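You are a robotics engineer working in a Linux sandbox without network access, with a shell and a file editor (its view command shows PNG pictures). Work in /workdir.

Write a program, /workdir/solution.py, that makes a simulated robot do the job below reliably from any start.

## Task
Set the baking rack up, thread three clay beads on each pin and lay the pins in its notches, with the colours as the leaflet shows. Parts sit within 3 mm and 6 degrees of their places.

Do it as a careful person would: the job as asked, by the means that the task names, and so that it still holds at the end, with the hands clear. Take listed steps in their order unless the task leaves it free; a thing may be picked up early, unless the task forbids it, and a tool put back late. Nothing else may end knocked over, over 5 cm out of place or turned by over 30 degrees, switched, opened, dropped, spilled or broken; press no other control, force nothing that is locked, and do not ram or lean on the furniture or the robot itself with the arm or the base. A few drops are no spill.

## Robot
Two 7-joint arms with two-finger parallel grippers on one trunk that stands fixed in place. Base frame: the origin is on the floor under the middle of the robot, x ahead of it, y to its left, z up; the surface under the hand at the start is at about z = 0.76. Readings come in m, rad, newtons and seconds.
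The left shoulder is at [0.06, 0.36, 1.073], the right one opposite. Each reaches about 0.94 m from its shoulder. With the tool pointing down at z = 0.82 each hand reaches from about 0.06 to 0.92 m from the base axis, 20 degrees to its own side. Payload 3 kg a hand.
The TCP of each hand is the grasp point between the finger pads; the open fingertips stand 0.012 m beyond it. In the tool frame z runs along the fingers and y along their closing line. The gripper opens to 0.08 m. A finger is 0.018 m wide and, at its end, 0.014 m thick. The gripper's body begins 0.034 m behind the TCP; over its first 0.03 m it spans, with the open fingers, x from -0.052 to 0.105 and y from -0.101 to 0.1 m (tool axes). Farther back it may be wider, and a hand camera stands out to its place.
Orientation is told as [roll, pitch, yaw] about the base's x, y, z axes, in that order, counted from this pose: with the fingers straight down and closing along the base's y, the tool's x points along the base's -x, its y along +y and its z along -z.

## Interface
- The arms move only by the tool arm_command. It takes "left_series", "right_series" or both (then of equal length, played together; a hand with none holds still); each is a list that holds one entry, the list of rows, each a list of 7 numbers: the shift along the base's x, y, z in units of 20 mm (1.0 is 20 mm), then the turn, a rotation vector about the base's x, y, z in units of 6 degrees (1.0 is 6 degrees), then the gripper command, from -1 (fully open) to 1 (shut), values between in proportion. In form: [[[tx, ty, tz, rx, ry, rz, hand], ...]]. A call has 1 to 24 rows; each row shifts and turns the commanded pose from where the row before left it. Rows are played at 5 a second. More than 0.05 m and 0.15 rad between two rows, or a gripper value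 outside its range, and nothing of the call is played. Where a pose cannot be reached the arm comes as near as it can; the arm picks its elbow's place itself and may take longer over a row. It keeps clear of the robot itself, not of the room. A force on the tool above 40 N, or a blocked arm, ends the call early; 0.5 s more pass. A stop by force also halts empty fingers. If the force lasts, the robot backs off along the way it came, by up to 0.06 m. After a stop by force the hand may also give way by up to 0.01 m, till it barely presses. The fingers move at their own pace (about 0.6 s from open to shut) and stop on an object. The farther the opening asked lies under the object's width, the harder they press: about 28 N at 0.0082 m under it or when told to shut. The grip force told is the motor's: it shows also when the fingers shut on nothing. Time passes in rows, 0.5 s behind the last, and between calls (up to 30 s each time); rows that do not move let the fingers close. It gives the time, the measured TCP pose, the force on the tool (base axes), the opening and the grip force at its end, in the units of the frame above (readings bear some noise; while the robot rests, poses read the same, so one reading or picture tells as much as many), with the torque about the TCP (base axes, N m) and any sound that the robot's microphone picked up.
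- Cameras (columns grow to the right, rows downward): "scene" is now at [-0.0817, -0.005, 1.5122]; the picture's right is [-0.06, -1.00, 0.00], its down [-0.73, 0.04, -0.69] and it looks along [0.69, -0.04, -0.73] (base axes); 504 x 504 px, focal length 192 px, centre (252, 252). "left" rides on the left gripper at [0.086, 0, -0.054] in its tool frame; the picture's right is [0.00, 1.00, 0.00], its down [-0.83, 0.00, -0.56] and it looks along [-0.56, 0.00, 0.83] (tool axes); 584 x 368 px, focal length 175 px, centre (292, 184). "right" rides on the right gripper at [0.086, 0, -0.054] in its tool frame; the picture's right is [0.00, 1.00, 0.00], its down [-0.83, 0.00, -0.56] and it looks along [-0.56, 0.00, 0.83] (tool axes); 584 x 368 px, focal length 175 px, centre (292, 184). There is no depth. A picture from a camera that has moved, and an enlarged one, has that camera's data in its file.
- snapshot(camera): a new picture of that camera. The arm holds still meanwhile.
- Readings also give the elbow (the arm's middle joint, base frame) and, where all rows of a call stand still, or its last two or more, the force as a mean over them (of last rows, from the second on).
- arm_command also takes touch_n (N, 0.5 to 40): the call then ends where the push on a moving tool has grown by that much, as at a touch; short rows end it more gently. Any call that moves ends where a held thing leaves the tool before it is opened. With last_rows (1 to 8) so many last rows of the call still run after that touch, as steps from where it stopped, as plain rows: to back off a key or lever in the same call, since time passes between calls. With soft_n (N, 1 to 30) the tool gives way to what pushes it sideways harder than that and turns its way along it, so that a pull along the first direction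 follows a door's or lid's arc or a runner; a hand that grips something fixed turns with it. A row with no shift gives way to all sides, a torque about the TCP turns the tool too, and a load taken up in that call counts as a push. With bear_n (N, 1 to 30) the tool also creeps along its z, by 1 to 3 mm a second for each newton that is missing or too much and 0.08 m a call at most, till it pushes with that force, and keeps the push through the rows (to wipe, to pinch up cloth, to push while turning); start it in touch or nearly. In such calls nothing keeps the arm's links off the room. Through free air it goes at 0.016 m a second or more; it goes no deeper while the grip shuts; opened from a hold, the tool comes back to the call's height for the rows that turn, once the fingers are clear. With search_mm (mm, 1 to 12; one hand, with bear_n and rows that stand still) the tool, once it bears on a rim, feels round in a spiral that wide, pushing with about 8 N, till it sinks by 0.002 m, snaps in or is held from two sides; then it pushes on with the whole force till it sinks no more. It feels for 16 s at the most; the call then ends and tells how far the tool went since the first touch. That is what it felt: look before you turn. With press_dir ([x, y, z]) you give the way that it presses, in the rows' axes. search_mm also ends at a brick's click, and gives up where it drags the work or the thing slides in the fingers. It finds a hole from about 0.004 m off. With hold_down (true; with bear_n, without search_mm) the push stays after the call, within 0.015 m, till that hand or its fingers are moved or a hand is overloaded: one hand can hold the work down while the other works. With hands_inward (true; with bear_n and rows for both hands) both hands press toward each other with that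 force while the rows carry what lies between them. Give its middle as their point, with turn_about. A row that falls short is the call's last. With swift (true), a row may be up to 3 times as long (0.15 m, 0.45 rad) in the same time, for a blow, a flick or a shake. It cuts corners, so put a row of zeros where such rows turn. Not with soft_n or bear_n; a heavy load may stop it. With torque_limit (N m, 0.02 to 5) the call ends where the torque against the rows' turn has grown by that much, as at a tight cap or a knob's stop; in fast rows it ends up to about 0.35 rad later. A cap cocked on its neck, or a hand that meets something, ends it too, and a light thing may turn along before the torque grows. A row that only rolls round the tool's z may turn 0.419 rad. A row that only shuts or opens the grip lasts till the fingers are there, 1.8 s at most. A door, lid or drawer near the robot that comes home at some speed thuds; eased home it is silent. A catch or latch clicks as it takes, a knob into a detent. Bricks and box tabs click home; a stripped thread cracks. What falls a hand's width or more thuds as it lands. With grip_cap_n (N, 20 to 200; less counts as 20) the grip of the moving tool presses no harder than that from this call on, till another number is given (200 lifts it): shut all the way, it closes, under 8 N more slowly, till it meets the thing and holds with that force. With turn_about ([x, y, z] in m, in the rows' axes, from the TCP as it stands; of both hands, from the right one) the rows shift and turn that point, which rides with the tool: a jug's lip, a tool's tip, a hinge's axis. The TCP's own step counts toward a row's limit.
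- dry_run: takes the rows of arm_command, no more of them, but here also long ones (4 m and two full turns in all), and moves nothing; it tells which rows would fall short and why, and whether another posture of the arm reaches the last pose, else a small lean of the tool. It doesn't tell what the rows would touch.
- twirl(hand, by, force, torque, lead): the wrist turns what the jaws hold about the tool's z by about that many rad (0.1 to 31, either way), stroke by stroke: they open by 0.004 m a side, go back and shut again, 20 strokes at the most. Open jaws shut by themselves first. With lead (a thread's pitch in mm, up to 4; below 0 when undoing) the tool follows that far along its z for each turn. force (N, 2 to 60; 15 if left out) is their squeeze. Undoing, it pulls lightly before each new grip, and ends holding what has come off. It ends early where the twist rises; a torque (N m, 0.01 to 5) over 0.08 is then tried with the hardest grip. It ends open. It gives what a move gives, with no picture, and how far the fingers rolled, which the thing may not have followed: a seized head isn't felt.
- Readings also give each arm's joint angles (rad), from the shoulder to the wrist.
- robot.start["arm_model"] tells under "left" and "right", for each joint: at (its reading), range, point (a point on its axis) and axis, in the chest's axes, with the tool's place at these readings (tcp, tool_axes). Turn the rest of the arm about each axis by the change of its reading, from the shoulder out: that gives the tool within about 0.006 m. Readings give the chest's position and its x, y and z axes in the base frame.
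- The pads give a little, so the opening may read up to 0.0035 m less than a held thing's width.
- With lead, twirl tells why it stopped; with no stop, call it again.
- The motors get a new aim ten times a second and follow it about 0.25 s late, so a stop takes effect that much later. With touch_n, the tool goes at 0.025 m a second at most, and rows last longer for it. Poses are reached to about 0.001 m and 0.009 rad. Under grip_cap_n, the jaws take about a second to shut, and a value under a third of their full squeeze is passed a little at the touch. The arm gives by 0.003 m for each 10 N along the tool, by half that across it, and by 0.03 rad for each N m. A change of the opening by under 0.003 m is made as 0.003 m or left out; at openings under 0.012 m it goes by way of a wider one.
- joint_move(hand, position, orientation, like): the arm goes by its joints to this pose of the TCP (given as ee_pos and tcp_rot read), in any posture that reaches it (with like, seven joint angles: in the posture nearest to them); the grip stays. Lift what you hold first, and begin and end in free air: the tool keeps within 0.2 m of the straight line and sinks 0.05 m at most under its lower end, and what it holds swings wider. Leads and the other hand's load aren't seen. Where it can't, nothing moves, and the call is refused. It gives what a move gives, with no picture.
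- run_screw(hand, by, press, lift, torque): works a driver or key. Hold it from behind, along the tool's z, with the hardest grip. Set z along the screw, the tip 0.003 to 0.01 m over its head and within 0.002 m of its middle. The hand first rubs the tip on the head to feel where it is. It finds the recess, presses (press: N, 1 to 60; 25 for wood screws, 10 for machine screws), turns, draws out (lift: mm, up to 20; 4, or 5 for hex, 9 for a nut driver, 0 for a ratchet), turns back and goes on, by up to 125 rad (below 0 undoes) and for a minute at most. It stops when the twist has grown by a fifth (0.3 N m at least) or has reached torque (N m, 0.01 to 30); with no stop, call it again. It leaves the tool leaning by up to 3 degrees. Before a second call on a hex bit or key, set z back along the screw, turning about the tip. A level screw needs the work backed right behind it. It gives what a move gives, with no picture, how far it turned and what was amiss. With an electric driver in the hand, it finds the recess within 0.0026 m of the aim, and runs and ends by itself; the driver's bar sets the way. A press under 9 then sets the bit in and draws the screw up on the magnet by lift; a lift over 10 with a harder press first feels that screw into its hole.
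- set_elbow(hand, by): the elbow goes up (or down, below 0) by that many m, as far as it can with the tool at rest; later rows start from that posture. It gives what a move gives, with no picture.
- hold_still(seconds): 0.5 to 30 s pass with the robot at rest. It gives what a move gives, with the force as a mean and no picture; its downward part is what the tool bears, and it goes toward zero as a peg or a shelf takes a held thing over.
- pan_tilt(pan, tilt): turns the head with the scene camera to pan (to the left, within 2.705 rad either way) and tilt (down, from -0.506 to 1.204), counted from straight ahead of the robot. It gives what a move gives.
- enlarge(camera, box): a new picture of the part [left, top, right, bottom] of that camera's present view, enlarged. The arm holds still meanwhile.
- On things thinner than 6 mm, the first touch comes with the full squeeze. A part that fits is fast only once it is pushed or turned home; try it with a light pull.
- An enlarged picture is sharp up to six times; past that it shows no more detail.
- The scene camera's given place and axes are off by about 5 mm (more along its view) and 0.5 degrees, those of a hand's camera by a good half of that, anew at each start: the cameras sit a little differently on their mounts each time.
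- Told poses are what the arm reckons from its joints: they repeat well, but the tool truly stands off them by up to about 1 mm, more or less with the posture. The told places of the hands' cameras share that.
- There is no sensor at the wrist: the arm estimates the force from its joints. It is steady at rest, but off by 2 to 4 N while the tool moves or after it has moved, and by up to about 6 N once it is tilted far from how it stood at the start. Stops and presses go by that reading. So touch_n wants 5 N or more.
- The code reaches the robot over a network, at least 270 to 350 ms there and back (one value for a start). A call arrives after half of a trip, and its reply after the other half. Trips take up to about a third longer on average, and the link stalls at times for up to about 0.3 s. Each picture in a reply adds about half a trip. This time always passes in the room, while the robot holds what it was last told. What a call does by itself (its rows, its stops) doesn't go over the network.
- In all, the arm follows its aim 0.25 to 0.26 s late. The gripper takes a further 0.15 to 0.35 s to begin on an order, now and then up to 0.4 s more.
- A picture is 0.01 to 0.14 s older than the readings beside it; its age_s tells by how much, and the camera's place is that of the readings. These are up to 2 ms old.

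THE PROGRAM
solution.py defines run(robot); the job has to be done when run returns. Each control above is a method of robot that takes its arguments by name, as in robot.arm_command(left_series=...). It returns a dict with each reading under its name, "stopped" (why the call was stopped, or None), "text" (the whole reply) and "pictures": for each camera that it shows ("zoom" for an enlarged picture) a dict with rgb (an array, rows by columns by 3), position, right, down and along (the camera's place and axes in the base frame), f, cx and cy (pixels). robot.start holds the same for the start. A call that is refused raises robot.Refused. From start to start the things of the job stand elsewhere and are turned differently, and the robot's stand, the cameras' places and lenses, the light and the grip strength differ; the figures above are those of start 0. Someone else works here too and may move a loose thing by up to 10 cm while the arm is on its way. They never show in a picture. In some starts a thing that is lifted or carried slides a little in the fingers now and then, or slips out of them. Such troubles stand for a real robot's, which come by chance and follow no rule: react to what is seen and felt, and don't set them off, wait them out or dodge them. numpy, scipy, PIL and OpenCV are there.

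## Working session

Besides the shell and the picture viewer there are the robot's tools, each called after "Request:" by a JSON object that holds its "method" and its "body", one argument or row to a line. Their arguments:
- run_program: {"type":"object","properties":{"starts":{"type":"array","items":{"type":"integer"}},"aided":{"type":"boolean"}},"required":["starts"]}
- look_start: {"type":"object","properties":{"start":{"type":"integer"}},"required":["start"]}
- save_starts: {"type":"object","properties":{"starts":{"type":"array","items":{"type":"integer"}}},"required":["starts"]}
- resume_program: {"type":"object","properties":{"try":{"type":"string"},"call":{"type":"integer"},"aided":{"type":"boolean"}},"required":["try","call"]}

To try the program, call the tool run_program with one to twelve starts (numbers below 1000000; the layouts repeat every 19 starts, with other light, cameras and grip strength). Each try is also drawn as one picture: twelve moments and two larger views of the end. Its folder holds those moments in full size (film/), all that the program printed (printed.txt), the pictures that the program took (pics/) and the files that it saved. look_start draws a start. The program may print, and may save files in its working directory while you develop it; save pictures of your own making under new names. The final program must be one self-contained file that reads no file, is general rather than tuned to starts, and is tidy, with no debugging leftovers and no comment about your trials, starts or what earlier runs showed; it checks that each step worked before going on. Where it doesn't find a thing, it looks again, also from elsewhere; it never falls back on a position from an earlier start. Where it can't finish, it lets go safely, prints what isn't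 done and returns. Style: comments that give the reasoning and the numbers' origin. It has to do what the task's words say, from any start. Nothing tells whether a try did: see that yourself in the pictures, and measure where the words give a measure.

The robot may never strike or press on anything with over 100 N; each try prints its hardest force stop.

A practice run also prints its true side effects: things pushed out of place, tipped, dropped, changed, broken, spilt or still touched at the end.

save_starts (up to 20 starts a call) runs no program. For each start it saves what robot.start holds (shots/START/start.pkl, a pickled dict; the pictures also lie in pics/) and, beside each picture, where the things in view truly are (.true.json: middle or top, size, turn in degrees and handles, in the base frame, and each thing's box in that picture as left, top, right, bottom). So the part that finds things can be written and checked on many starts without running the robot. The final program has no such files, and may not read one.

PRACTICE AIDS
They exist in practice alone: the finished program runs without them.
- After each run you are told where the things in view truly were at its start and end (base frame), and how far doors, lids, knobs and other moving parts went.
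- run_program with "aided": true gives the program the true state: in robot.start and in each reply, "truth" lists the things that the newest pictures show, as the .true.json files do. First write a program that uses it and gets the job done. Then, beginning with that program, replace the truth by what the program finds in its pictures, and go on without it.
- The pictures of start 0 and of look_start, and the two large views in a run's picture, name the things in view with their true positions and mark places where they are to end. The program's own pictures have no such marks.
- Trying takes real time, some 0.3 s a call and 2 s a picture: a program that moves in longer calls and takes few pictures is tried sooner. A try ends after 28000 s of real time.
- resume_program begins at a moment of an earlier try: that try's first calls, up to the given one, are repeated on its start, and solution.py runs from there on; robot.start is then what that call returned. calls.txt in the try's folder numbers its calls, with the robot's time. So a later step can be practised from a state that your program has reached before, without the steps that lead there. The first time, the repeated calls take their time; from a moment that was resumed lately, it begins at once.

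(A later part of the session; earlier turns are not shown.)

```bash
cd /workdir && cat src/h_job.py
```

```text
# ---------------------------------------------------------------------------
# The job
# ---------------------------------------------------------------------------

# How a hand takes a bead: the arm, its pose, its opening, and the tilt at which the bead's hole is upright.
Grasp = namedtuple("Grasp", "arm pose opening upright")
# Tilts before and after turning a part upright; the camera must not dip to the floor in either.
QUARTER_TURNS = (35, -55), (25, -65), (-15, 75)
# Where a side is tried, by about a slot's play: across (mm), along (mm) and turned (degrees).
SEATING_HOPS = (0, 0, 0), (0, 1.2, 0), (0, -1.2, 0), (0.8, 0, 0), (-0.8, 0, 0), (0, 0, 0.5), (0, 0, -0.5), (0, 3, 0), (0, -3, 0)
STANDING_HOPS = [(k * sign, 0, 0) for k in np.arange(0, 7, 1.1) for sign in (1, -1)]


class Job(Bench):
    """Each step looks first, returns True if it sees its work done, and else works on it."""

    def __init__(self, robot):
        super().__init__(robot)
        self.opened_to = None       # set while the fingers are round a part
        self.taken_at = None        # the pose in which the hand has lifted a part
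        self.put_back = None        # how to return that part
        self.mounted, self.lifted, self.laid = set(), set(), set()

    def take(self, arm, pose, least, most, lower=0.0):
        """Come down round a part with open fingers, and grip it; they may go lower to feel for the floor."""
        self.opened_to = arm.opening
        arm.settle(pose.at_height(arm.p[2]))
        if arm.feel(pose.moved(-lower * UP), step=4 * MM, touch=8):
            if arm.p[2] - pose.p[2] > 2 * MM:
                raise Trouble("the fingers met something on their way down")
            pose = pose.at_height(arm.p[2] + 1 * MM)
        arm.settle(pose)
        if not least < arm.grip(0.0) < most:
            raise Trouble(f"the fingers closed to {arm.width / MM:.1f} mm")

    def lift(self, name, points, radius, rise, put_back=None):
        """Draw a part straight up, slowly, since it may have to leave a slot or hole."""
        arm = self.active
        self.room.things.pop(name, None)
        self.load, self.taken_at, self.put_back = cubes((points - arm.p) @ arm.R, radius), arm.pose, put_back
        arm.move(arm.pose.moved(rise * UP), step=5 * MM)

    def let_go(self, opening=None):
        arm = self.active
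        arm.grip(opening or self.opened_to)
        self.load = self.opened_to = None
        arm.move(arm.pose.moved(40 * MM * UP), step=15 * MM)

    def set_down(self, useful=lambda pose: True):
        """Lower the held part onto a free spot of the mat, leaning as it did when it was taken."""
        arm, tilt = self.active, self.taken_at.tilt
        middles, corners = self.load.mean(2), box_points(self.load, 1)
        things = np.concatenate(list(self.room.things.values()))
        spots = self.board.at(sheet(vec(0.06, -0.04, MAT), vec(0.2, 0, 0), vec(0, 0.1, 0), 20 * MM)).reshape(-1, 3)

        def options():
            for spot in sorted(spots, key=lambda spot: np.linalg.norm(spot - self.board.origin)):
                for yaw in self.yaws(arm, spot, 45 * DEG, self.board.yaw):
                    pose = holding(middles.mean(0), spot, yaw, tilt)
                    pose = pose.at_height(spot[2] - (corners @ pose.R[2]).min())
                    points = pose.p + middles @ pose.R.T
                    # A finger's width and more stays free all round.
                    if (np.linalg.norm((points[:, None] - things[:, :3])[..., :2], axis=2).min() > 40 * MM
                            and np.ptp(np.r_[self.room.floor(points, 35 * MM), self.room.floor(points, -15 * MM)]) == 0):
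                        rating = self.room.rate(arm, pose.moved(3 * MM * UP), self.opened_to)
                        yield rating and rating * useful(pose), pose

        pose = best(options())
        if pose is None:
            raise Trouble("there is no free spot on the mat")
        self.travel(arm, pose.moved(30 * MM * UP))
        arm.feel(pose.moved(-4 * MM * UP), step=3 * MM)

    def clear_hand(self):
        """After a step broke off: put back what the hand still holds, or else set it down, and come up."""
        if self.load is not None and self.active.holds:
            put_back, self.put_back = self.put_back or self.set_down, None
            put_back()
        if self.opened_to:
            self.let_go()

    def note(self, trouble):
        print(f"Trying again: {trouble}.")
        dbg('TROUBLE', trouble, self.arms[0].readings['time_s'], self.room and self.active and self.board.local(self.active.p).round(3))
        if self.room and self.heading_for:
            self.room.mishaps.append(self.heading_for)

    def deliver(self, action):
        """Try to put the held part in its place, three times if the hand still holds it."""
        for attempt in range(3):
            try:
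                return action(attempt)
            except Trouble as trouble:
                if attempt == 2 or not self.active.holds:
                    raise
                self.note(trouble)
                self.active.move(self.active.pose.moved(20 * MM * UP), step=5 * MM)

    # --- Sides -------------------------------------------------------------

    def plan_side(self, side, plate):
        """The arm, its opening, and its poses for taking a side by its faces and for seating it; or None."""
        normal, lengthwise, up = plate.R.T
        # The closing fingers right a side that leans.
        opening = 16 * MM + 50 * MM * abs(normal[2])
        seat = self.base.at(SIDE_SEATS[side])
        name, near = ("side", side), [("side", 0), ("side", 1)]

        def rate(arm, pose):
            # Next to the other side there is never much room, so that does not count in the rating.
            return self.room.rate(arm, pose, opening, near) if self.room.gap([pose], opening, [name]) > 1.5 * MM else None

        def options():
            # The hand is wider than the way to the pins, so it has to pass between two of them.
            for tilt, along, arm in itertools.product(vec(0, -7, 7, -15, 15, -25, 25, 35, 45) * DEG,
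                                                      vec(7.5, 0, -7.5, 20, -20, 32, -32, 52, -52) * MM,
                                                      self.by_preference()):
                for yaw in self.yaws(arm, plate.centre, np.pi, heading(normal) + np.pi / 2):
                    pitch = np.arctan2(up @ level(yaw), up[2])
                    forward = lengthwise * np.sign(lengthwise @ (np.cos(pitch) * level(yaw) - np.sin(pitch) * UP))
                    take = Pose(plate.centre + along * forward + 6 * MM * up, yaw, tilt + pitch)
                    rating = rate(arm, take) if abs(take.tilt) < 80 * DEG else None
                    for turned in sorted(self.yaws(arm, seat, np.pi, self.base.yaw + np.pi / 2) if rating else (),
                                         key=lambda turned: abs(turned - yaw)):
                        put = Pose(seat + along * level(turned) + 6 * MM * UP, turned, tilt)
                        # The farther from its middle a side is held, the more a slight turn moves its far end.
                        worth = (1 - 3 * abs(along)) * (1 - 0.02 * abs(turned - yaw))
                        yield both(rating, rate(arm, put), worth), (arm, opening, take, put)

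        return best(options())

    def mount_side(self, side):
        """Stand a side in its slot in the base."""
        self.find_base()
        plate = self.find_side(side)
        base, seat = self.base, self.base.at(SIDE_SEATS[side])
        if np.linalg.norm(plate.centre - seat) < TOLERANCE and abs(plate.R[2, 1]) < 1.5 * DEG and is_upright(plate):
            self.mounted.add(side)
            return True
        plan = self.plan_side(side, plate) if abs(plate.R[2, 0]) < np.sin(30 * DEG) else None
        if plan is None:
            return self.raise_side(side, plate)
        arm, arm.opening, take, put = plan
        dbg('side', side, arm.name, round(take.tilt / DEG), round(put.tilt / DEG), (self.base.local(put.p) / MM).round())
        self.travel(arm, take.moved(40 * MM * UP))
        self.take(arm, take, 2.5 * MM, 7 * MM)
        put = put.moved(put.R @ (take.R.T @ (arm.p - take.p) * vec(1, 0, 1)))
        take = take._replace(p=arm.p)
        # Between the fingers it stands square.
        points = plate_points(plate, 20 * MM)
        points -= np.outer((points - arm.p) @ arm.R[:, 1], arm.R[:, 1])

        def put_back():
            self.travel(arm, take.moved(45 * MM * UP))
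            self.insert_side(take, take.R[:, 1], SEATING_HOPS)

        def seat_it(attempt):
            # If it has slid along in the fingers, the slot lies a little aside.
            aside = (0, 5, -5)[attempt] * MM * base.R[:, 1]
            self.insert_side(self.hover(base, put.moved(aside), 55 * MM), put.R[:, 1], SEATING_HOPS)

        in_slot = np.linalg.norm(self.free_slots(side) - plate.centre, axis=1).min() < 20 * MM
        self.lift(("side", side), points, 5 * MM, 35 * MM, put_back if in_slot else None)
        self.deliver(seat_it)
        self.enter_side(side, Plate(self.base.at(SIDE_SEATS[side]), self.base.R))
        self.let_go()

    def insert_side(self, put, across, hops):
        """Feel a held side into a slot, which is only 1.5 mm wider."""
        arm = self.active
        # Setting it down beside the slot levels it, and tells how far it hangs below the fingers.
        beside = put.moved(8 * MM * across)
        arm.move(beside.at_height(arm.p[2]), beside.moved(30 * MM * UP), step=10 * MM)
        if not arm.feel(beside.moved(-3 * MM * UP), touch=8):
            raise Trouble("the side does not come down beside its slot")
        rim = arm.p[2]
        # It is tried by hops, since circling under pressure would drag the loose base along.
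        for aside, along, swing in hops:
            aim = Pose(Frame(put.p, heading(across)).at(aside * MM, along * MM, 0), put.yaw + swing * DEG, put.tilt)
            arm.move(arm.pose.at_height(rim + 4 * MM), step=5 * MM)
            arm.settle(aim.at_height(rim + 4 * MM))
            arm.feel(aim.at_height(rim - SLOT_DEPTH - 1 * MM), touch=8)
            dbg('  insert rim', round((rim - put.p[2]) / MM, 1), (self.base.R.T @ (arm.p - put.p) / MM).round(1), arm.force)
            # Caught in the slot's mouth, it stops up to 3 mm under the rim.
            if arm.p[2] < rim - 3.5 * MM:
                return
        raise Trouble("the side does not go into its slot")

    # --- A side that has fallen --------------------------------------------

    def edge_grasps(self, side, plate, tilts):
        """Rated ways to take a side by its long edges, as (arm, opening, pose)."""
        lengthwise = plate.R[:, 1]
        half_width, half_height = np.abs(np.array([level(heading(lengthwise) + np.pi / 2), UP]) @ plate.R * (1, 0, 1)) @ SIDE_HALF
        opening = 2 * half_width + 14 * MM
        # The fingers need the edge between two notches, or between a notch and an end.
        for tilt, along, arm in itertools.product(tilts, vec(20, -20, 54, -54) * MM, self.by_preference()):
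            point = plate.centre + along * lengthwise
            for yaw in self.yaws(arm, point, np.pi, heading(lengthwise)):
                footprint = Frame(point, yaw).at(rectangle(0, 0, 0, 9 * MM, opening / 2 + 15 * MM))
                tips = max(self.room.floor(footprint).max() + 1.5 * MM, point[2] - half_height - 5 * MM)
                pose = Pose(point, yaw, tilt).at_height(tips + finger_drop(tilt))
                # The heights seen are good to 2 mm, and the fingers are to hold the lower edge as well.
                if tips < point[2] - half_height + 4.5 * MM:
                    yield self.room.rate(arm, pose, opening, [("side", side)]), (arm, opening, pose)

    def plan_standing(self, side, plate):
        """The grasp for a side that lies flat, the pose that stands it on end in a slot, and how it stands then."""
        onward = {}

        def options():
            for tilt, upright in np.array(QUARTER_TURNS) * DEG:
                for rating, (arm, opening, take) in self.edge_grasps(side, plate, [tilt]):
                    # The half that is held has to be the one that goes up.
                    if rating is None or ((take.p - plate.centre) @ level(take.yaw) > 0) != (upright < tilt):
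                        continue
                    centre, R = take.R.T @ (plate.centre - take.p), take.R.T @ plate.R
                    for k, slot in enumerate(self.free_slots(side)):
                        frame = self.frame_of(slot)
                        middle = slot + (SIDE_HALF[1] - SIDE_HALF[2]) * UP
                        for yaw in self.yaws(arm, slot, np.pi, frame.yaw):
                            put = holding(centre, middle, yaw, upright + wrap(-np.arctan2(R[0, 1], R[2, 1]) - upright, np.pi))
                            standing, fit = Plate(middle, put.R @ R), self.room.rate(arm, put, opening, [("side", side)])
                            key = k, standing.R[:, 2] @ frame.R[:, 1] > 0
                            if fit is not None and key not in onward:
                                onward[key] = self.plan_side(side, standing) is not None
                            yield both(rating, fit, onward.get(key, 0)), (arm, opening, take, put, standing)

        return best(options())

    def raise_side(self, side, plate):
        """Bring a fallen side a step nearer to where it can be taken by its faces.

        The hand is too wide to get a finger under it.  So it is taken by its
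        edges and stood on end in a slot; before that it may have to be laid
        flat in the open, and before that to be pushed out of a gap.
        """
        plan = self.plan_standing(side, plate) if abs(plate.R[2, 0]) > np.cos(10 * DEG) else None
        grasp = plan[:3] if plan else best(self.edge_grasps(side, plate, vec(0, 15, -15, 30) * DEG))
        if grasp is None:
            return self.push_side(side, plate)
        arm, arm.opening, take = grasp
        dbg('edge grasp', arm.name, round(take.tilt / DEG), plan and (round(plan[3].tilt / DEG), (self.board.local(plan[4].centre) / MM).round()))
        self.travel(arm, take.moved(40 * MM * UP))
        self.take(arm, take, 2.5 * MM, 52 * MM, lower=3 * MM)
        centre, R = arm.R.T @ (plate.centre - arm.p), arm.R.T @ plate.R
        self.lift(("side", side), plate_points(plate, 20 * MM), 5 * MM, 25 * MM)
        if plan:
            put, standing = plan[3:]
            self.travel(arm, put.moved(45 * MM * UP))
            self.insert_side(put, level(put.yaw), STANDING_HOPS)
            self.enter_side(side, standing)
        else:
            def flat(pose):
                return Plate((pose.p + pose.R @ centre) * (1, 1, 0) + (self.board.origin[2] + MAT + SIDE_HALF[0]) * UP,
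                             np.c_[UP, level(pose.yaw), np.cross(UP, level(pose.yaw))])

            self.set_down(lambda pose: any(rating for rating, _ in self.edge_grasps(side, flat(pose), [QUARTER_TURNS[0][0] * DEG])))
< truncated lines 261-414 >
..."""
        if bead.lifted and self.is_threaded(bead):
            return True
        bead.lifted = False
        centre, axis = self.find_bead(bead)
        grasp = self.plan_bead(bead, centre, axis)
        if grasp is None:
            return self.shift_bead(bead, centre, axis)
        arm, pin = grasp.arm, bead.pin
        dbg(bead.name, arm.name, 'tilt', round(grasp.pose.tilt / DEG), 'open', grasp.opening)
        held, axis = self.pick_bead(bead, grasp, centre, axis)
        bead.lifted = True

        def slip_on(_):
            nonlocal held, axis
            self.measure_pin(pin)
            held, axis = self.bead_in_hand(bead, held, axis)
            tilt = grasp.upright + wrap(-np.arctan2(axis[0], axis[2]) - grasp.upright, np.pi)
            goal = best(self.threadings(arm, pin, held, tilt))
            if goal is None:
                raise Trouble(f"the hand cannot hold {bead.name} over its pin")
            self.travel(arm, goal.moved(36 * MM * UP))
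            arm.settle(goal.moved(22 * MM * UP))
            touched = arm.feel(goal)
            dbg('  thread tilt', round(tilt / DEG), 'touched', touched, ((arm.p - goal.p) / MM).round(1), arm.force)
            # From 9 mm on, the tip is through the hole's funnel.
            if arm.p[2] - goal.p[2] > 8 * MM:
                raise Trouble(f"{bead.name} does not go onto its pin")

        self.deliver(slip_on)
        self.let_go(34 * MM)

    def is_threaded(self, bead):
        middle, axis, _ = self.pins[bead.pin]
        place = middle + STACKED[bead.place] * axis
        along_block = self.board.yaw + np.pi / 2
        for attempt in range(3):
            self.view(place, 0.17, (45, 35), step=15 * DEG, unlike=[along_block] + [self.active.pose.yaw] * attempt)
            view = self.look(place, 20 * MM)
            found = fit_bead(view, bead.colour, [(place, axis)], np.diag([2, 2, 1.5]) * MM, 3 * DEG)
            if found and np.linalg.norm(found[0] - place) < 5 * MM and has_colour(view, found[0], bead.colour, self.colours):
                bead.threaded = True
                self.enter_pin(bead.pin, Skewer(middle, axis, STACKED[:bead.place + 1]))
                return True
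        return False

    def shift_bead(self, bead, centre, axis):
        """Move a bead from a cramped place to a free spot on the mat."""
        grasp = best(self.grasps(bead, centre, axis, any_way=True))
        if grasp is None:
            raise Trouble(f"no hand can get at {bead.name}")
        dbg('shift', bead.name, grasp.arm.name, round(grasp.pose.tilt / DEG), grasp.opening)
        arm = grasp.arm
        held, _ = self.pick_bead(bead, grasp, centre, axis)
        self.set_down()
        self.enter_bead(bead, arm.p + arm.R @ held)
        self.let_go(34 * MM)

    # --- Pins --------------------------------------------------------------

    def in_notches(self, pin, shift=0.0):
        return self.base.at(shift, NOTCHES[pin], NOTCH_HEIGHT)

    def plan_pin(self, pin):
        """The arm, and its poses for taking a pin by its tip and for laying it."""
        opening, name = 18 * MM, ("pin", pin)
        middle, axis, _ = self.pins[pin]
        # The grasp point is so near the tip that the fingers stay outside the rack.
        reach = PIN_LENGTH / 2 - 5.5 * MM
        point, goal = middle + reach * axis, self.in_notches(pin, reach + 0.5 * MM)
        rack = [name, ("side", 0)]

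        # With the camera on the collar's side it sees the held pin well; the other way round is for need.
        stances = (0, 45, 1), (0, 35, 1), (0, 55, 0.95), (0, 25, 0.9), (0, 15, 0.8), (180, -15, 0.6), (180, -25, 0.6)

        def options():
            for (about, tilt, worth), arm in itertools.product(stances, self.by_preference()):
                about, tilt = about * DEG, tilt * DEG
                puts = (Pose(goal, yaw, tilt) for yaw in self.yaws(arm, goal, 2 * np.pi, self.base.yaw + about))
                put = best((self.room.rate(arm, pose, opening, rack), pose) for pose in puts)
                ways = (15 * DEG, self.board.yaw) if axis[2] > 0.99 else (2 * np.pi, heading(axis) + about)
                for yaw in self.yaws(arm, point, *ways) if put else ():
                    take = Pose(point, yaw, tilt + wrap(about - np.arctan2(axis[2], axis @ level(yaw))))
                    rating = both(*(self.room.rate(arm, pose, opening, rack) for pose in (take, put)))
                    yield rating and rating * worth, (arm, take, put)

        choice = best(options())
        if choice is None:
            raise Trouble(f"no hand can carry the {PIN_NAMES[pin]} pin to the rack")
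        choice[0].opening = opening
        return choice

    def pin_in_hand(self, pin, held):
        """Measure a held pin anew, since it may have slid out a little or sagged; all in tool axes."""
        arm = self.active
        view = self.look(arm.p + skewer_balls(held)[:, :3] @ arm.R.T, 15 * MM)
        guesses = [Skewer(arm.p + R @ (held.middle - out * held.axis), R @ held.axis, held.beads)
                   for R in (arm.R @ turn(vec(0, sag, 0)) for sag in vec(0, -7, -14, 7) * DEG)
                   for out in vec(0, 5, 10) * MM]
        seen = fit_skewer(view, self.colours[pin], guesses, vec(3 * MM, 1.5 * MM, 3 * MM, 1.5 * DEG, 4 * DEG, 0.5 * MM))
        if seen is None:
            raise Trouble(f"the {PIN_NAMES[pin]} pin is not to be seen in the hand")
        dbg('  pin in hand', ((arm.R.T @ (seen.middle - arm.p) - held.middle) / MM).round(1), ((arm.R.T @ seen.axis - held.axis) / DEG).round(1))
        return Skewer(arm.R.T @ (seen.middle - arm.p), arm.R.T @ seen.axis, seen.beads)

    def stand_pin(self, pin, held):
        """Put a held pin into its hole in the block."""
        arm, hole = self.active, self.board.at(PIN_FEET[pin])

        def pose(yaw, foot):
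            return holding(held.middle - PIN_LENGTH / 2 * held.axis, foot, yaw, -np.arctan2(-held.axis[0], -held.axis[2]))

        yaw = best((self.room.rate(arm, pose(yaw, hole), 18 * MM, [("pin", pin)]), (yaw,))
                   for yaw in self.yaws(arm, hole, 15 * DEG, self.board.yaw))
        if yaw is None:
            raise Trouble(f"the hand cannot stand the {PIN_NAMES[pin]} pin in the block")
        yaw, = yaw
        self.travel(arm, pose(yaw, hole + 45 * MM * UP))
        held = self.pin_in_hand(pin, held)
        depth = PIN_BLOCK[2] - PIN_FEET[pin, 2]
        # The pointed foot finds the hole from 1.6 mm off, so these tries cover 6 mm all round.
        for aside in [2.5 * MM * ring * level(2 * np.pi * k / n) for ring, n in enumerate((1, 6, 12)) for k in range(n)]:
            arm.settle(pose(yaw, hole + aside + (depth + 6 * MM) * UP))
            arm.feel(pose(yaw, hole + aside))
            dbg('  stand', ((arm.p - pose(yaw, hole).p) / MM).round(1))
            if arm.p[2] < pose(yaw, hole).p[2] + depth / 2:
                return self.enter_pin(pin, Skewer(hole + PIN_LENGTH / 2 * UP, UP, STACKED[:len(held.beads)]))
            arm.move(arm.pose.moved(6 * MM * UP), step=3 * MM)
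        raise Trouble(f"the {PIN_NAMES[pin]} pin does not go into its hole")

    def carry_pin(self, pin):
        """Take a threaded pin by its tip, turn it level and lay it in its notches."""
        arm, take, put = self.plan_pin(pin)
        dbg('pin', pin, arm.name, round(take.tilt / DEG))
        base, (middle, axis, beads) = self.base, self.pins[pin]
        self.travel(arm, take.moved(35 * MM * UP))
        self.take(arm, take, 2 * MM, 7 * MM)
        held = Skewer(arm.R.T @ (middle - arm.p), arm.R.T @ axis, beads)
        self.lifted.add(pin)

        def lay_it(_):
            nonlocal held
            self.hover(base, put, 35 * MM)
            held = self.pin_in_hand(pin, held)
            axis = arm.R @ held.axis
            yaw = arm.pose.yaw + wrap(self.base.yaw - heading(axis))
            tilt = arm.pose.tilt + np.arctan(axis[2] / (axis @ level(arm.pose.yaw)))

            def pose(shift, rise):
                return holding(held.middle, self.in_notches(pin, shift) + rise * UP, yaw, tilt)

            # It goes down 3 mm to the right, where collar and beads have equal room, and slides home at the bottom.
            arm.settle(pose(3 * MM, 22 * MM))
            touched = arm.feel(pose(3 * MM, 1.5 * MM))
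            if arm.p[2] > pose(3 * MM, 6 * MM).p[2]:
                raise Trouble(f"the {PIN_NAMES[pin]} pin does not go into its notches")
            arm.resync()
            arm.feel(pose(0.3 * MM, 0.5 * MM), step=1 * MM)
            dbg('  lay touched', touched, (self.base.R.T @ (arm.p - pose(0.3 * MM, 0.5 * MM).p) / MM).round(1), arm.force)

        self.lift(("pin", pin), skewer_balls(self.pins[pin])[:, :3], BEAD_RADIUS, 40 * MM, lambda: self.stand_pin(pin, held))
        self.deliver(lay_it)
        self.enter_pin(pin, Skewer(self.in_notches(pin), self.base.R[:, 0], STACKED))
        self.let_go()

    def measure_laid(self, pin):
        """A pin that lies in its notches with the right beads on it, in the base's frame; or None."""
        # Seen aslant from the front or the back, a pin that rides high stands out as well.
        for slants in (30, 20), (10, 40):
            self.view(self.in_notches(pin), 0.16, slants, self.base.yaw + np.pi / 2, np.pi)
            if not self.see_base():
                self.find_base()
                continue
            base = self.base
            view = self.look([self.in_notches(pin, way * PIN_LENGTH / 2) for way in (-1, 1)], 15 * MM)
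            guesses = [Skewer(base.at(shift, NOTCHES[pin], NOTCH_HEIGHT), base.R[:, 0], STACKED + slide)
                       for shift in vec(0, 4, -4) * MM for slide in vec(0, 3.5, 7) * MM]
            seen = fit_skewer(view, self.colours[pin], guesses, vec(2 * MM, 1.5 * MM, 1 * MM, 1.5 * DEG, 1.5 * DEG, 2 * MM))
            if seen and all(has_colour(view, seen.middle + along * seen.axis, colour, self.colours)
                            for along, colour in zip(seen.beads, self.colours[pin])):
                self.enter_pin(pin, seen)
                seen = Skewer(base.local(seen.middle), seen.axis @ base.R, seen.beads)
                dbg('  laid', pin, ((seen.middle - vec(0, NOTCHES[pin], NOTCH_HEIGHT)) / MM).round(1), (seen.axis[1:] / DEG).round(1), ((seen.middle[0] + seen.beads - BEAD_PLACES) / MM).round(1))
                return seen
        return None

    def slide_beads(self, pin, place, shift):
        """Slide a bead along its pin; it pushes those in its way."""
        # Between the beads of two pins there are 18 mm, which leaves a finger 2 mm on either side.
        opening, rack = 26 * MM, [("pin", k) for k in range(3)] + [("side", 0), ("side", 1)]
        middle, axis, beads = self.pins[pin]
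        centre = middle + beads[place] * axis - BEAD_SAG * UP
        # Toward the middle of the rack the fingers keep farther from the sides.
        point = centre + 7 * MM * UP + (1 - place) * 2 * MM * axis
        poses = ((arm, Pose(point, yaw, tilt * DEG)) for tilt in (0, 10, -10) for arm in self.by_preference()
                 for yaw in self.yaws(arm, centre, np.pi, self.base.yaw))
        choice = best((self.room.rate(arm, pose, opening, rack), (arm, pose)) for arm, pose in poses)
        if choice is None:
            raise Trouble(f"no hand can get at the beads of the {PIN_NAMES[pin]} pin")
        arm, pose = choice
        arm.opening = opening
        self.travel(arm, pose.moved(45 * MM * UP))
        found = fit_bead(self.look(centre, 20 * MM), self.colours[pin, place], [(centre, axis)], np.diag([2, 2, 0.7]) * MM, 2 * DEG)
        dbg('  slide', place, round(shift / MM, 1), arm.name, found and (self.base.R.T @ (found[0] - centre) / MM).round(1))
        self.take(arm, pose.moved((found[0] - centre) * vec(1, 1, 0)) if found else pose, 17 * MM, 26 * MM)
        start = arm.p
        touched = arm.feel(arm.pose.moved(shift * axis), step=1 * MM, touch=8)
        dbg('  slid', touched, (self.base.R.T @ (arm.p - start) / MM).round(1), arm.force)
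        self.let_go()

    def lay(self, pin):
        """Lay a threaded pin in its notches, with its beads where the leaflet draws them."""
        self.laid.discard(pin)
        seen = self.measure_laid(pin) if pin in self.lifted else None
        if seen is None:
            self.find_base()
            self.measure_pin(pin)
            return self.carry_pin(pin)
        # The limits leave room within the tolerance for the play in slots and notches.
        off = seen.middle - vec(0, NOTCHES[pin], NOTCH_HEIGHT)
        if abs(off[0]) > 1.8 * MM or np.linalg.norm(off) > TOLERANCE or seen.axis[0] < np.cos(3 * DEG):
            return self.carry_pin(pin)
        # The beads came down against the collar, and the leaflet has them up to 4 mm from there.
        short = BEAD_PLACES - seen.beads - off[0] / 2
        if np.abs(short).max() + abs(off[0]) / 2 < 2.1 * MM:
            self.laid.add(pin)
            return True
        way = np.sign(short[np.abs(short).argmax()])
        stray = np.flatnonzero(way * short > 0.8 * MM)
        self.slide_beads(pin, stray[0 if way > 0 else -1], short[stray].mean())

    # --- All of it ---------------------------------------------------------

    def insist(self, step, *arguments):
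        """Repeat a step until it sees its work done."""
        if self.room:
            self.room.mishaps.clear()
        for _ in range(14):
            try:
                self.clear_hand()
                if step(*arguments):
                    return
            except (Trouble, self.robot.Refused) as trouble:
                self.note(trouble)
        raise Trouble("a step keeps failing")

    def do(self):
        for step in self.calibrate, self.find_kit, self.read_colours, self.survey:
            self.insist(step)
        for side in range(2):
            self.insist(self.mount_side, side)
        for bead in self.beads:
            self.insist(self.thread, bead)
        # Work on one pin may disturb the others, so the first two are looked at again.
        for pin in 0, 1, 2, 0, 1:
            self.insist(self.lay, pin)

    def withdraw(self):
        """Leave the work with empty hands."""
        if self.active:
            self.park(self.active)
        return True

    def undone(self):
        yield from (f"side {side + 1} is not in the base" for side in range(2) if side not in self.mounted)
        if not self.beads:
            yield "no bead is threaded"
        yield from (f"{bead.name} is not threaded" for bead in self.beads if not bead.threaded)
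        yield from (f"the {name} pin is not laid" for pin, name in enumerate(PIN_NAMES) if pin not in self.laid)


def run(robot):
    job = Job(robot)
    for part in job.do, lambda: job.insist(job.withdraw):
        try:
            part()
        except Trouble as trouble:
            print(f"Giving up: {trouble}.")
    undone = list(job.undone())
    print(f"Not done: {'; '.join(undone)}." if undone else "The rack is set up and all three pins lie in it.")
```

```bash
cd /workdir && sed -n 258,418p src/h_job.py
```

```text
                             np.c_[UP, level(pose.yaw), np.cross(UP, level(pose.yaw))])

            self.set_down(lambda pose: any(rating for rating, _ in self.edge_grasps(side, flat(pose), [QUARTER_TURNS[0][0] * DEG])))
            self.enter_side(side, Plate(arm.p + arm.R @ centre, arm.R @ R))
        self.let_go()

    def push_side(self, side, plate):
        """Push a side along its length until the fingers find room beside it."""
        name, opening = ("side", side), 4 * MM
        lengthwise = level(heading(plate.R[:, 1]))
        points = plate_points(plate, 10 * MM)
        others = np.concatenate([things for other, things in self.room.things.items() if other != name])
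        sunk = max((self.room.floor(points, 0.0) - points[:, 2]).max(), 0)

        def options():
            for way in lengthwise, -lengthwise:
                for shift in np.arange(20, 160, 10) * MM:
                    moved, there = Plate(plate.centre + shift * way, plate.R), points + shift * way
                    near = np.linalg.norm(there[:, None] - others[:, :3], axis=2).min(0) < others[:, 3]
                    # A bead in the way is pushed along; anything else ends the way, as does the board's edge.
                    if ((self.room.floor(there, -2 * MM) - there[:, 2]).max() > sunk + 3 * MM or (others[near, 3] < BEAD_RADIUS).any()
                            or not within(BOARD, self.board.local(moved.centre), -30 * MM)):
                        break
                    if best(self.edge_grasps(side, moved, vec(0, 15, -15, 30) * DEG)):
                        yield from pushes(way, shift + 10 * MM)
                        break

        def pushes(way, shift):
            end = plate.centre - SIDE_HALF[1] * plate.R[:, 1] * np.sign(plate.R[:, 1] @ way)
            # The fingertips start 5 mm clear of its end and pass over the highest floor on their way.
            start, length = end - 21 * MM * way, shift + 5 * MM
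            track = np.linspace(start, start + length * way, 20)
            tips = max(self.room.floor(track).max() + 1.5 * MM, end[2] - 8 * MM)
            for tilt, arm in itertools.product(vec(0, -15, 15, -30, 30) * DEG, self.by_preference()):
                for yaw in self.yaws(arm, start, np.pi / 2, heading(way)):
                    first = Pose(start, yaw, tilt).at_height(tips + finger_drop(tilt))
                    last = first.moved(length * way)
                    if tips < end[2] + 1.5 * MM and self.room.gap(between(first, last, 8 * MM, 1), opening, [name]) > 3 * MM:
                        yield both(*(self.room.rate(arm, pose, opening, [name]) for pose in (first, last)), 1 - 2 * shift), (arm, first, last)

        choice = best(options())
        if choice is None:
            raise Trouble("no hand can get at the fallen side")
        arm, first, last = choice
        dbg('push', arm.name, round(first.tilt / DEG), (self.board.R.T @ (last.p - first.p) / MM).round())
        arm.opening = opening
        self.travel(arm, first.moved(40 * MM * UP))
        self.opened_to = opening
        arm.settle(first.moved(40 * MM * UP))
        arm.feel(first, step=4 * MM, touch=8)
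        arm.resync()
        arm.feel(last.at_height(arm.p[2]), step=4 * MM, touch=12)
        way = unit(last.p - first.p)
        self.enter_side(side, Plate(plate.centre + ((arm.p - first.p) @ way - 5 * MM) * way, plate.R))
        arm.move(arm.pose.moved(-5 * MM * way), step=3 * MM)
        self.let_go()

    # --- Beads -------------------------------------------------------------

    def grasps(self, bead, centre, axis, any_way=False):
        """Rated ways to take a loose bead; any_way gives up on being able to thread it from the grasp."""
        lying = axis[2] < 0.5 and not any_way
        # A lying bead is taken with the tool leaning along its hole, and then turned by a right angle.
        tilts = QUARTER_TURNS if lying else [(t, t) for t in (0, -8, 8, -16, 16, 28, 40)]
        # The opening, and how far the fingers stand ahead of the bead and aside of it.
        stances = [(40, 0, 0), (30, 0, 0), (30, 4, 0), (30, -4, 0)]
        if any_way:
            # Where the hand has no room over the bead, one of the closing fingers sweeps it along.
            stances += [(30 + 2 * abs(aside), ahead, aside) for aside in (12, -12, 24, -24) for ahead in (0, 4, -4)]
        for (tilt, upright), arm in itertools.product(np.array(tilts) * DEG, self.by_preference()):
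            # The lowest corner of a fingertip stays 2.5 mm off the floor.
            height = self.room.floor(centre, 0.0) + 2.5 * MM + finger_drop(tilt)
            yaws = self.yaws(arm, centre, np.pi, heading(axis)) if lying else self.yaws(arm, centre, 15 * DEG, self.board.yaw)
            for (opening, ahead, aside), yaw in itertools.product(np.array(stances) * MM, yaws):
                pose = Pose(Frame(centre, yaw).at(ahead, aside, 0), yaw, tilt).at_height(height)
                if self.room.gap([pose], 2 * BEAD_RADIUS, [bead]) > 0:
                    yield self.room.rate(arm, pose, opening, [bead]), Grasp(arm, pose, opening, upright)

    def tip(self, pin):
        return self.pins[pin].middle + PIN_LENGTH / 2 * self.pins[pin].axis

    def measure_pin(self, pin):
        """Find how a pin leans in its hole.  Each look tells its place across the view, so it takes two."""
        foot, beads = self.board.at(PIN_FEET[pin]), self.pins[pin].beads
        top = foot + PIN_LENGTH * UP
        bare = min(PIN_LENGTH - COLLAR_TOP - len(beads) * BEAD_LENGTH - 12 * MM, 45 * MM)
        views, yaws = [], []
        for _ in range(4):
            self.view(top - bare / 2 * UP, 0.13, (45, 35, 55), step=15 * DEG, unlike=yaws[-2:])
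            yaws.append(self.active.pose.yaw)
            views.append(self.look([top, top - bare * UP], 12 * MM))
            tip = fit_standing_pin(views, foot, bare) if len(views) > 1 else None
            if tip is not None:
                axis = unit(tip - foot)
                self.enter_pin(pin, Skewer(tip - PIN_LENGTH / 2 * axis, axis, beads))
                return
        raise Trouble(f"the {PIN_NAMES[pin]} pin is not to be seen in the block")

    def threadings(self, arm, pin, held, tilt):
        """Rated poses in which a held bead is well down on a pin."""
        target = self.tip(pin) - 7 * MM * UP
        for yaw in self.yaws(arm, target, 15 * DEG, self.board.yaw):
            pose = holding(held, target, yaw, tilt)
            yield self.room.rate(arm, pose, 34 * MM, [("pin", pin)], least=4 * MM), pose

    def plan_bead(self, bead, centre, axis):
        """The best grasp from which the same hand can thread the bead, or None."""
        onward = {}

        def options():
            for rating, grasp in self.grasps(bead, centre, axis):
                key = grasp.arm, grasp.upright
                if rating is not None and key not in onward:
                    held = grasp.pose.R.T @ (centre - grasp.pose.p)
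                    pose = best(self.threadings(grasp.arm, bead.pin, held, grasp.upright))
                    onward[key] = pose and self.room.rate(grasp.arm, pose, 34 * MM, [("pin", bead.pin)])
                yield both(rating, onward.get(key)), grasp

        return best(options())

    def pick_bead(self, bead, grasp, centre, axis):
        """Take a bead.  Returns its centre and axis in tool axes."""
        arm, pose = grasp.arm, grasp.pose
        arm.opening = grasp.opening
        self.travel(arm, pose.moved(45 * MM * UP))
        found = self.measure_bead(bead, centre, 8 * MM)
        if found is None or abs(found[1] @ axis) < np.cos(15 * DEG):
            raise Trouble(f"{bead.name} is no longer as it was")
        swing = 0.0 if axis[2] > 0.5 else wrap(heading(found[1]) - heading(axis), np.pi)
        self.take(arm, Pose(pose.p + (found[0] - centre) * vec(1, 1, 0), pose.yaw + swing, pose.tilt), 17 * MM, 26 * MM)
        held = (arm.R.T @ (found[0] - arm.p)) * vec(1, 0, 1), arm.R.T @ found[1]
        place = arm.pose

        def put_back():
            self.travel(arm, place.moved(25 * MM * UP))
            arm.feel(place)

        self.lift(bead, found[0], BEAD_RADIUS, 25 * MM, put_back)
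        return held

    def bead_in_hand(self, bead, centre, axis):
        """Measure a held bead anew, since it may have slid or turned; all in tool axes."""
        arm = self.active
        view = self.look(arm.p + arm.R @ centre, 20 * MM)
        # Seen along its hole a bead is all but a ball, so then the hole is taken to point as it did.
        end_on = abs(unit(centre - CAMERA_MOUNT) @ axis) > np.cos(35 * DEG)
        swings, sway = ((0,), 0.01 * DEG) if end_on else ((0, 25, -25), 10 * DEG)
        guesses = [(arm.p + arm.R @ (centre + vec(x, 0, z) * MM), arm.R @ turn(vec(0, swing * DEG, 0)) @ axis)
                   for swing in swings for x in (0, 5, -5) for z in (0, 5, -5)]
        found = fit_bead(view, bead.colour, guesses, np.diag([2, 0.6, 2]) * MM @ arm.R.T, sway, held=True)
        if found is None:
            raise Trouble(f"{bead.name} is not to be seen between the fingers")
        dbg('  in hand', ((arm.R.T @ (found[0] - arm.p) - centre) / MM).round(1), ((arm.R.T @ found[1] - axis) / DEG).round(1))
        return arm.R.T @ (found[0] - arm.p), arm.R.T @ found[1]

    def thread(self, bead):
        """Put a bead on its pin, which stands in the block."""
        if bead.lifted and self.is_threaded(bead):
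            return True
        bead.lifted = False
        centre, axis = self.find_bead(bead)
```

```bash
cd /workdir && cat src/g_job.py
```

```text
# ---------------------------------------------------------------------------
# Getting about and looking
# ---------------------------------------------------------------------------

PIN_NAMES = "far", "middle", "near"
# Squares in which beads are sought: over the board and a hand's width round it, and where one may roll to.
PATCH_HALF = 135 * MM
PATCHES = vec([290, 55, 0], [290, -165, 0], [45, -165, 0], [45, 55, 0], [-200, 55, 0], [-200, -165, 0]) * MM
FALL_PATCHES = vec([-170, -25, 0], [0, -10, 0]) * MM      # under the way from holder and block to the base
FAR_PATCHES = vec([-470, -130, 0], [-470, 130, 0], [-200, 300, 0], [560, 130, 0], [560, -130, 0]) * MM


def best(options, least=0.0):
    """The first of the (rating, choice) pairs that leaves ample room, else the best one above least."""
    top, found = least, None
    for rating, choice in options:
        if rating is not None and rating > top * 1.03:
            top, found = rating, choice
            if top > 1.8:
                break
    return found


def both(first, second, worth=1.0):
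    return None if first is None or second is None else min(first, second) * worth


def holding(held, target, yaw, tilt):
    """The pose that brings a point, given in tool axes, to a target."""
    return Pose(target - Pose(target, yaw, tilt).R @ held, yaw, tilt)


def cubes(points, half):
    return np.reshape(points, (-1, 3, 1)) + vec(-half, half)


def plate_points(plate, spacing):
    half = SIDE_HALF - SIDE_HALF[0]
    return sheet(plate.centre, half[1] * plate.R[:, 1], half[2] * plate.R[:, 2], spacing).reshape(-1, 3)


def is_upright(plate):
    return plate.R[2, 2] > np.cos(6 * DEG)


def side_balls(plate):
    return balls(plate_points(plate, 6 * MM), SIDE_HALF[0])


def skewer_balls(skewer):
    def along(places):
        return skewer.middle + np.reshape(places, (-1, 1)) * skewer.axis

    return np.r_[balls(along(np.linspace(-1, 1, 25) * (PIN_LENGTH / 2 - PIN_RADIUS)), PIN_RADIUS),
                 balls(along(skewer.beads), BEAD_RADIUS)]


class Bead:
    """A bead that the leaflet asks for, and where it was last seen loose."""

    def __init__(self, pin, place, colour):
        self.name = f"bead {place + 1} of the {PIN_NAMES[pin]} pin"
        self.pin, self.place, self.colour = pin, place, colour
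        self.centre = None
        self.lifted = self.threaded = False


class Bench:
    """The two arms at the board: finds the kit, keeps track of it and moves among it."""

    def __init__(self, robot):
        self.robot = robot
        readings = dict(robot.start)
        self.arms = [Arm(robot, name, readings) for name in ("left", "right")]
        self.eyes = {arm: Eye(arm) for arm in self.arms}
        self.active = self.heading_for = self.load = self.room = self.leaflet = None
        self.sides, self.pins, self.beads = {}, {}, []

    @property
    def board(self):
        return self.room.board

    @property
    def base(self):
        return self.room.base

    def park(self, arm):
        pose = arm.kinematics.parked
        if np.linalg.norm(arm.p - pose.p) < 20 * MM:
            return
        try:
            arm.move(*(self.room.route(arm, pose) if self.room else [arm.pose.at_height(pose.p[2]), pose]))
        except Trouble as trouble:
            # A wrist that has wound itself up cannot follow a straight line, but its joints can still turn back.
            dbg('  ESCAPE', trouble)
            arm.climb(pose.p[2])
            if self.room and not self.room.can_swing(arm.p, pose.p):
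                raise
        arm.swing(pose)

    def travel(self, arm, pose):
        if arm is not self.active:
            self.park(self.arms[arm is self.arms[0]])
            self.active = arm
        if self.load is None and arm.twisted:
            self.park(arm)
        self.heading_for = arm, pose
        arm.move(*self.room.route(arm, pose, self.load))

    def by_preference(self):
        return sorted(self.arms, key=lambda arm: arm is not self.active)

    @staticmethod
    def yaws(arm, point, step, through):
        """The yaws worth trying at a point, those that need least turning first."""
        return sorted(arm.kinematics.yaws(point, step, through), key=lambda yaw: abs(yaw - arm.pose.yaw))

    def look(self, points, radius=0.0):
        return self.eyes[self.active].look(points, radius)

    def view(self, target, distance, slants=(0, 20, 38), facing=None, step=30 * DEG, unlike=()):
        """Bring a camera to look at a target, with its line of sight slanted by so many degrees.

        It faces in the given direction or some steps off it, and at 45 degrees
        or more to the directions listed in unlike.  A hand that holds
        something does the looking itself.
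        """
        def options():
            arms = self.by_preference()[:1 if self.load is not None else 2]
            for scale, slant, arm in itertools.product((1, 0.8, 1.25), slants, arms):
                for yaw in self.yaws(arm, target, step, self.board.yaw if facing is None else facing):
                    if all(abs(wrap(yaw - other, np.pi)) > 44 * DEG for other in unlike):
                        pose = holding(CAMERA_MOUNT + scale * distance * CLEAR_SIGHT, target, yaw, (18 - slant) * DEG)
                        yield self.room.rate(arm, pose, FULL_OPENING, (), self.load, AMPLE_GAP + 2 * MM), (arm, pose)

        for _ in range(4):
            choice = best(options())
            if choice is None:
                break
            try:
                return self.travel(*choice)
            except NoRoute:
                self.room.mishaps.append(choice)
        raise NoRoute("no hand can look there")

    def calibrate(self):
        for arm, eye in self.eyes.items():
            # The dark pads may stand against something dark: turning changes the background.
            for attempt in range(5):
                if eye.calibrate():
                    break
                arm.move(Pose(arm.p + 10 * MM * UP, arm.pose.yaw + 0.5 * (attempt + 1) * (-1) ** attempt, 0.0))
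            else:
                raise Trouble(f"the {arm.name} camera does not see its fingers")
        return True

    def scene_views(self):
        yield View.of(self.robot.start["pictures"]["scene"])
        for arm in self.arms:
            self.park(arm)
        for pan in 0.0, 0.6, -0.6:
            self.robot.pan_tilt(pan=pan, tilt=0.8)
            yield View.of(self.robot.snapshot(camera="scene")["pictures"]["scene"])

    def find_kit(self):
        for scene in self.scene_views():
            rough = find_board(scene)
            if rough is None:
                continue
            self.furnish(rough)
            # From afar the board's place is good to 3 cm; a closer look makes it good to a millimetre.
            for distance, doubt in (0.3, 30 * MM), (0.25, 15 * MM):
                part = rectangle(-0.21, BOARD[1], MAT, 0.1, BOARD[4] + 10 * MM)
                self.view(self.board.at(part.mean(0)), distance)
                board = fit_board(self.look(self.board.at(part), doubt), self.board, doubt)
                if board is None:
                    break
                # A picture tells the height to 2 mm at best, so where it bears out the told one, that is kept.
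                rise = DESK_HEIGHT - DESK - board.origin[2]
                self.furnish(board.nudged(vec(0, 0, rise * (abs(rise) < 5 * MM), 0)))
            else:
                return True
        raise Trouble("the board is not to be seen")

    def see_base(self, doubt=0.0):
        """Look for the base from where the hand is.  Returns whether it was found."""
        base = fit_base(self.look(self.base.at(rectangle(*BASE)), 12 * MM + doubt), self.base, doubt)
        if base:
            dbg('  base', (self.board.local(base.origin) / MM).round(1), round((base.yaw - self.board.yaw) / DEG, 1))
            self.room.base = base
        return base is not None

    def find_base(self):
        """The base is loose, so it is looked up whenever something is to go on it."""
        for slants in (0, 20, 38), (20, 0, 38), (38, 20):
            self.view(self.base.origin, 0.2, slants)
            if self.see_base(doubt=25 * MM):
                return
            self.view(self.base.origin, 0.3, slants)
            self.see_base(doubt=0.125)
        raise Trouble("the rack's base is not to be found")

    def hover(self, base, pose, rise):
        """Bring a held part over a pose that was planned with the base at some place.

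        Returns that pose for where the base is seen from there.
        """
        def carried():
            return Pose(self.base.at(base.local(pose.p)), pose.yaw + wrap(self.base.yaw - base.yaw), pose.tilt)

        self.travel(self.active, carried().moved(rise * UP))
        if not self.see_base():
            # From here much of the base is hidden; whether it has been moved shows only from above.
            self.find_base()
            self.travel(self.active, carried().moved(rise * UP))
            self.see_base()
        return carried()

    def furnish(self, board):
        """Enter the kit as it is laid out."""
        self.room = Room(board)
        self.enter_leaflet(Frame(board.at(LEAFLET_HOME), board.yaw), 70 * MM)
        for side, home in enumerate(SIDE_HOMES):
            self.enter_side(side, Plate(board.at(home), board.R))
        for pin, foot in enumerate(PIN_FEET):
            self.enter_pin(pin, Skewer(board.at(foot) + PIN_LENGTH / 2 * UP, UP, STACKED[:0]))

    def enter_leaflet(self, frame, doubt):
        card = sheet(LEAFLET_MIDDLE, vec(LEAFLET_HALF[0] + doubt, 0, 0), LEAFLET_HALF[1] * LEAFLET_SLOPE, 12 * MM)
        self.room.things["leaflet"] = balls(frame.at(card), 3 * MM + doubt / 4)

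    def enter_side(self, side, plate):
        self.sides[side] = plate
        self.room.things["side", side] = side_balls(plate)

    def enter_pin(self, pin, skewer):
        self.pins[pin] = skewer
        self.room.things["pin", pin] = skewer_balls(skewer)

    def enter_bead(self, bead, centre):
        bead.centre = centre
        self.room.things[bead] = balls([] if centre is None else centre, BEAD_RADIUS + 1 * MM)

    def free_slots(self, side):
        """Where a side's middle would be in each slot that the other side does not take up."""
        slots = np.r_[self.board.at(SIDE_HOMES), self.base.at(SIDE_SEATS)]
        return slots[np.linalg.norm(slots - self.sides[1 - side].centre, axis=1) > 20 * MM]

    def side_in_slot(self, side):
        """A side that stands in any of the slots, perhaps with one end on the rim; or None."""
        slots = sorted(self.free_slots(side), key=lambda slot: np.linalg.norm(slot - self.sides[side].centre))
        for slot, slants in itertools.product(slots, [(45, 35), (55, 25)]):
            frame = self.frame_of(slot)
            # Its face shows the notches, which tell its place far better than its top does.
            try:
                self.view(slot + 12 * MM * UP, 0.16, slants, frame.yaw, np.pi)
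            except NoRoute:
                continue
            R = frame.R
            view = self.look(plate_points(Plate(slot + 8 * MM * UP, R), 1), 12 * MM)
            # An end that is up on the rim raises the middle by half the slot's depth.
            guesses = [Plate(slot, R)] + [
                Plate(slot + v * R[:, 1] + SLOT_DEPTH / 2 * UP, R @ turn(vec(np.sign(v) * 5 * DEG, 0, 0)))
                for v in vec(2, 7, 12, 17, -2, -7, -12, -17) * MM]
            plate = fit_side(view, guesses, vec(1 * MM, 3 * MM, 2 * MM, 2 * DEG, 1.5 * DEG, 0.5 * DEG))
            if plate:
                dbg('  side', side, 'at', (R.T @ (plate.centre - slot) / MM).round(1), (turn_between(np.eye(3), R.T @ plate.R) / DEG).round(1))
                return plate
        return None

    def frame_of(self, slot):
        return self.base if within(BASE, self.base.local(slot)) else self.board

    def measure_side(self, side, plate):
        """A close look at a side that is out of its slot and about where it is thought to be; or None."""
        normal = plate.R[:, 0] * np.copysign(1, plate.R[2, 0])
        self.enter_side(side, plate)
        for step, unlike in (np.pi if normal[2] < 0.3 else 2 * np.pi, ()), (30 * DEG, [heading(normal)]):
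            try:
                self.view(plate.centre, 0.19, (35, 45, 25), heading(-normal), step, unlike)
            except NoRoute:
                continue
            view = self.look(plate.centre, 70 * MM)
            found = (fit_side(view, [Plate(plate.centre, plate.R @ turn(swing)) for swing in ROUGH_SWINGS], *ROUGH_FIT)
                     or spot_side(view, plate.centre, self.board.origin[2], 50 * MM, self.sides[1 - side]))
            if found:
                dbg('  loose side', (self.board.local(found.centre) / MM).round(1), (self.board.R.T @ found.R).round(2).T.tolist())
                return found
        self.room.things.pop(("side", side))
        return None

    def fallen_side(self, side):
        """A side that lies or leans anywhere, or None."""
        # One that stands up shows its notches only from aside.
        looks = [((0, 20, 38), None, 30 * DEG)] + [((35, 45, 25), self.board.yaw + k * np.pi / 2, np.pi) for k in range(2)]
        for patches in FALL_PATCHES, np.r_[PATCHES, FAR_PATCHES]:
            for (slants, facing, step), middle in itertools.product(looks, self.board.at(patches)):
                try:
                    view = self.overlook(middle, slants, facing, step)
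                except NoRoute:
                    continue
                plate = spot_side(view, middle, self.board.origin[2], PATCH_HALF, self.sides[1 - side])
                plate = plate and self.measure_side(side, plate)
                if plate:
                    return plate
        return None

    def find_side(self, side):
        known = self.sides[side]
        plate = not is_upright(known) and self.measure_side(side, known) or self.side_in_slot(side)
        fallen = plate is None
        plate = plate or self.fallen_side(side)
        if plate is None:
            raise Trouble("a side of the rack is not to be found")
        self.enter_side(side, plate)
        if fallen:
            self.survey()       # it may have knocked beads aside
        return plate

    def overlook(self, middle, slants, facing=None, step=30 * DEG):
        """A picture of the patch of the desk round a point."""
        middle = vec(*middle[:2], self.board.origin[2] + MAT + 7 * MM)
        self.view(middle, 0.1 + 1.3 * PATCH_HALF, slants, facing, step)
        return self.look(Frame(middle, self.board.yaw).at(rectangle(0, 0, 0, PATCH_HALF, PATCH_HALF)), BEAD_RADIUS)

    def read_colours(self):
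        home = self.board.at(LEAFLET_HOME)
        reach = sheet(home, 0.14 * self.board.R[:, 0], 0.075 * self.board.R @ LEAFLET_SLOPE, 1)
        for distance, slants in (0.26, (53, 40, 65)), (0.32, (40, 30)), (0.22, (65, 53)):
            self.view(home, distance, slants, self.board.yaw + np.pi / 2, 2 * np.pi)
            found = read_leaflet(self.look(reach), self.board)
            if found:
                self.leaflet, self.colours = found
                self.enter_leaflet(self.leaflet, 0.0)
                self.beads = [Bead(pin, place, self.colours[pin, place]) for pin in range(3) for place in range(3)]
                return True
        raise Trouble("the leaflet cannot be read")

    def may_lie(self, view, bead, places, ruled_out):
        """Where a spot of the bead's colour can be the bead, and not its drawing or a glint."""
        normal = self.leaflet.R @ np.cross(vec(1, 0, 0), LEAFLET_SLOPE)
        sight = places - view.position
        share = ((self.leaflet.origin - view.position) @ normal) / (sight @ normal)
        on_card = self.leaflet.local(view.position + share[..., None] * sight) - LEAFLET_MIDDLE
        drawn = ((share > 0) & (share < 1) & (np.abs(on_card[..., 0]) < LEAFLET_HALF[0])
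                 & (np.abs(on_card @ LEAFLET_SLOPE) < LEAFLET_HALF[1]))
        allowed = ~drawn
        if is_pale(bead.colour):
            allowed &= ~within(BASE, self.base.local(places)) & ~within(SIDE_HOLDER, self.board.local(places))
        for place in ruled_out:
            allowed &= np.linalg.norm(places - place, axis=-1) > 15 * MM
        return allowed

    def spot_beads(self, middle, beads, ruled_out=(), slants=(0, 20, 38, 50)):
        """Look at a patch of the desk; gives each bead's best score and place in it."""
        middle = vec(*middle[:2], self.board.origin[2] + MAT + 7 * MM)
        try:
            view = self.overlook(middle, slants)
        except NoRoute:
            return [(0.0, middle)] * len(beads)
        return [spot_bead(view, bead.colour, middle, 1.3 * PATCH_HALF, UP,
                          lambda places: self.may_lie(view, bead, places, ruled_out)) for bead in beads]

    def survey(self):
        """Note roughly where each bead lies."""
        sightings = [self.spot_beads(patch, self.beads) for patch in self.board.at(PATCHES)]
        for bead, seen in zip(self.beads, zip(*sightings)):
            score, place = max(seen, key=lambda sighting: sighting[0])
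            self.enter_bead(bead, place if score > 0.2 else None)
        return True

    def measure_bead(self, bead, near, half):
        """The bead's centre and axis from where the active hand is, or None."""
        view = self.look(near, half + BEAD_RADIUS)
        score, place = spot_bead(view, bead.colour, near, half, unit(near - view.position))
        if score < 0.1:
            return None
        place = view.on_plane(view.project(place), UP * (self.room.floor(place, 0.0) + BEAD_LENGTH / 2))
        guesses = [(place, axis) for axis in [UP] + [level(yaw) for yaw in np.arange(0, 180, 30) * DEG]]
        found = fit_bead(view, bead.colour, guesses, np.diag([2, 2, 0.8]) * MM)
        if found is None or not has_colour(view, found[0], bead.colour, self.colours):
            return None
        centre, axis = found
        self.enter_bead(bead, centre)
        return centre, UP if abs(axis[2]) > 0.7 else level(heading(axis))

    def sightings(self, bead, ruled_out):
        """Places where the bead may be: where it was, then round there, then anywhere."""
        patches = list(self.board.at(np.r_[PATCHES, FAR_PATCHES]))
        if bead.centre is not None:
            patches.insert(0, bead.centre)
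            yield bead.centre
        # What is hidden from above may show from aside.
        for slants, middle in itertools.product([(0, 20, 38, 50), (35, 50, 20)], patches):
            for _ in range(3):
                (score, place), = self.spot_beads(middle, [bead], ruled_out, slants)
                if score < 0.2:
                    break
                yield place

    def find_bead(self, bead):
        """The centre and axis of a loose bead, from a close look."""
        ruled_out = []
        for place in self.sightings(bead, ruled_out):
            # Something may stand in the way of one look.
            for unlike in 0, 1:
                try:
                    self.view(place, 0.17, (30, 15, 42), unlike=[self.active.pose.yaw] * unlike)
                except NoRoute:
                    break
                found = self.measure_bead(bead, place, 20 * MM)
                if found:
                    return found
            if place is not bead.centre:
                ruled_out.append(place)
        self.enter_bead(bead, None)
        raise Trouble(f"{bead.name} is not to be found")
```

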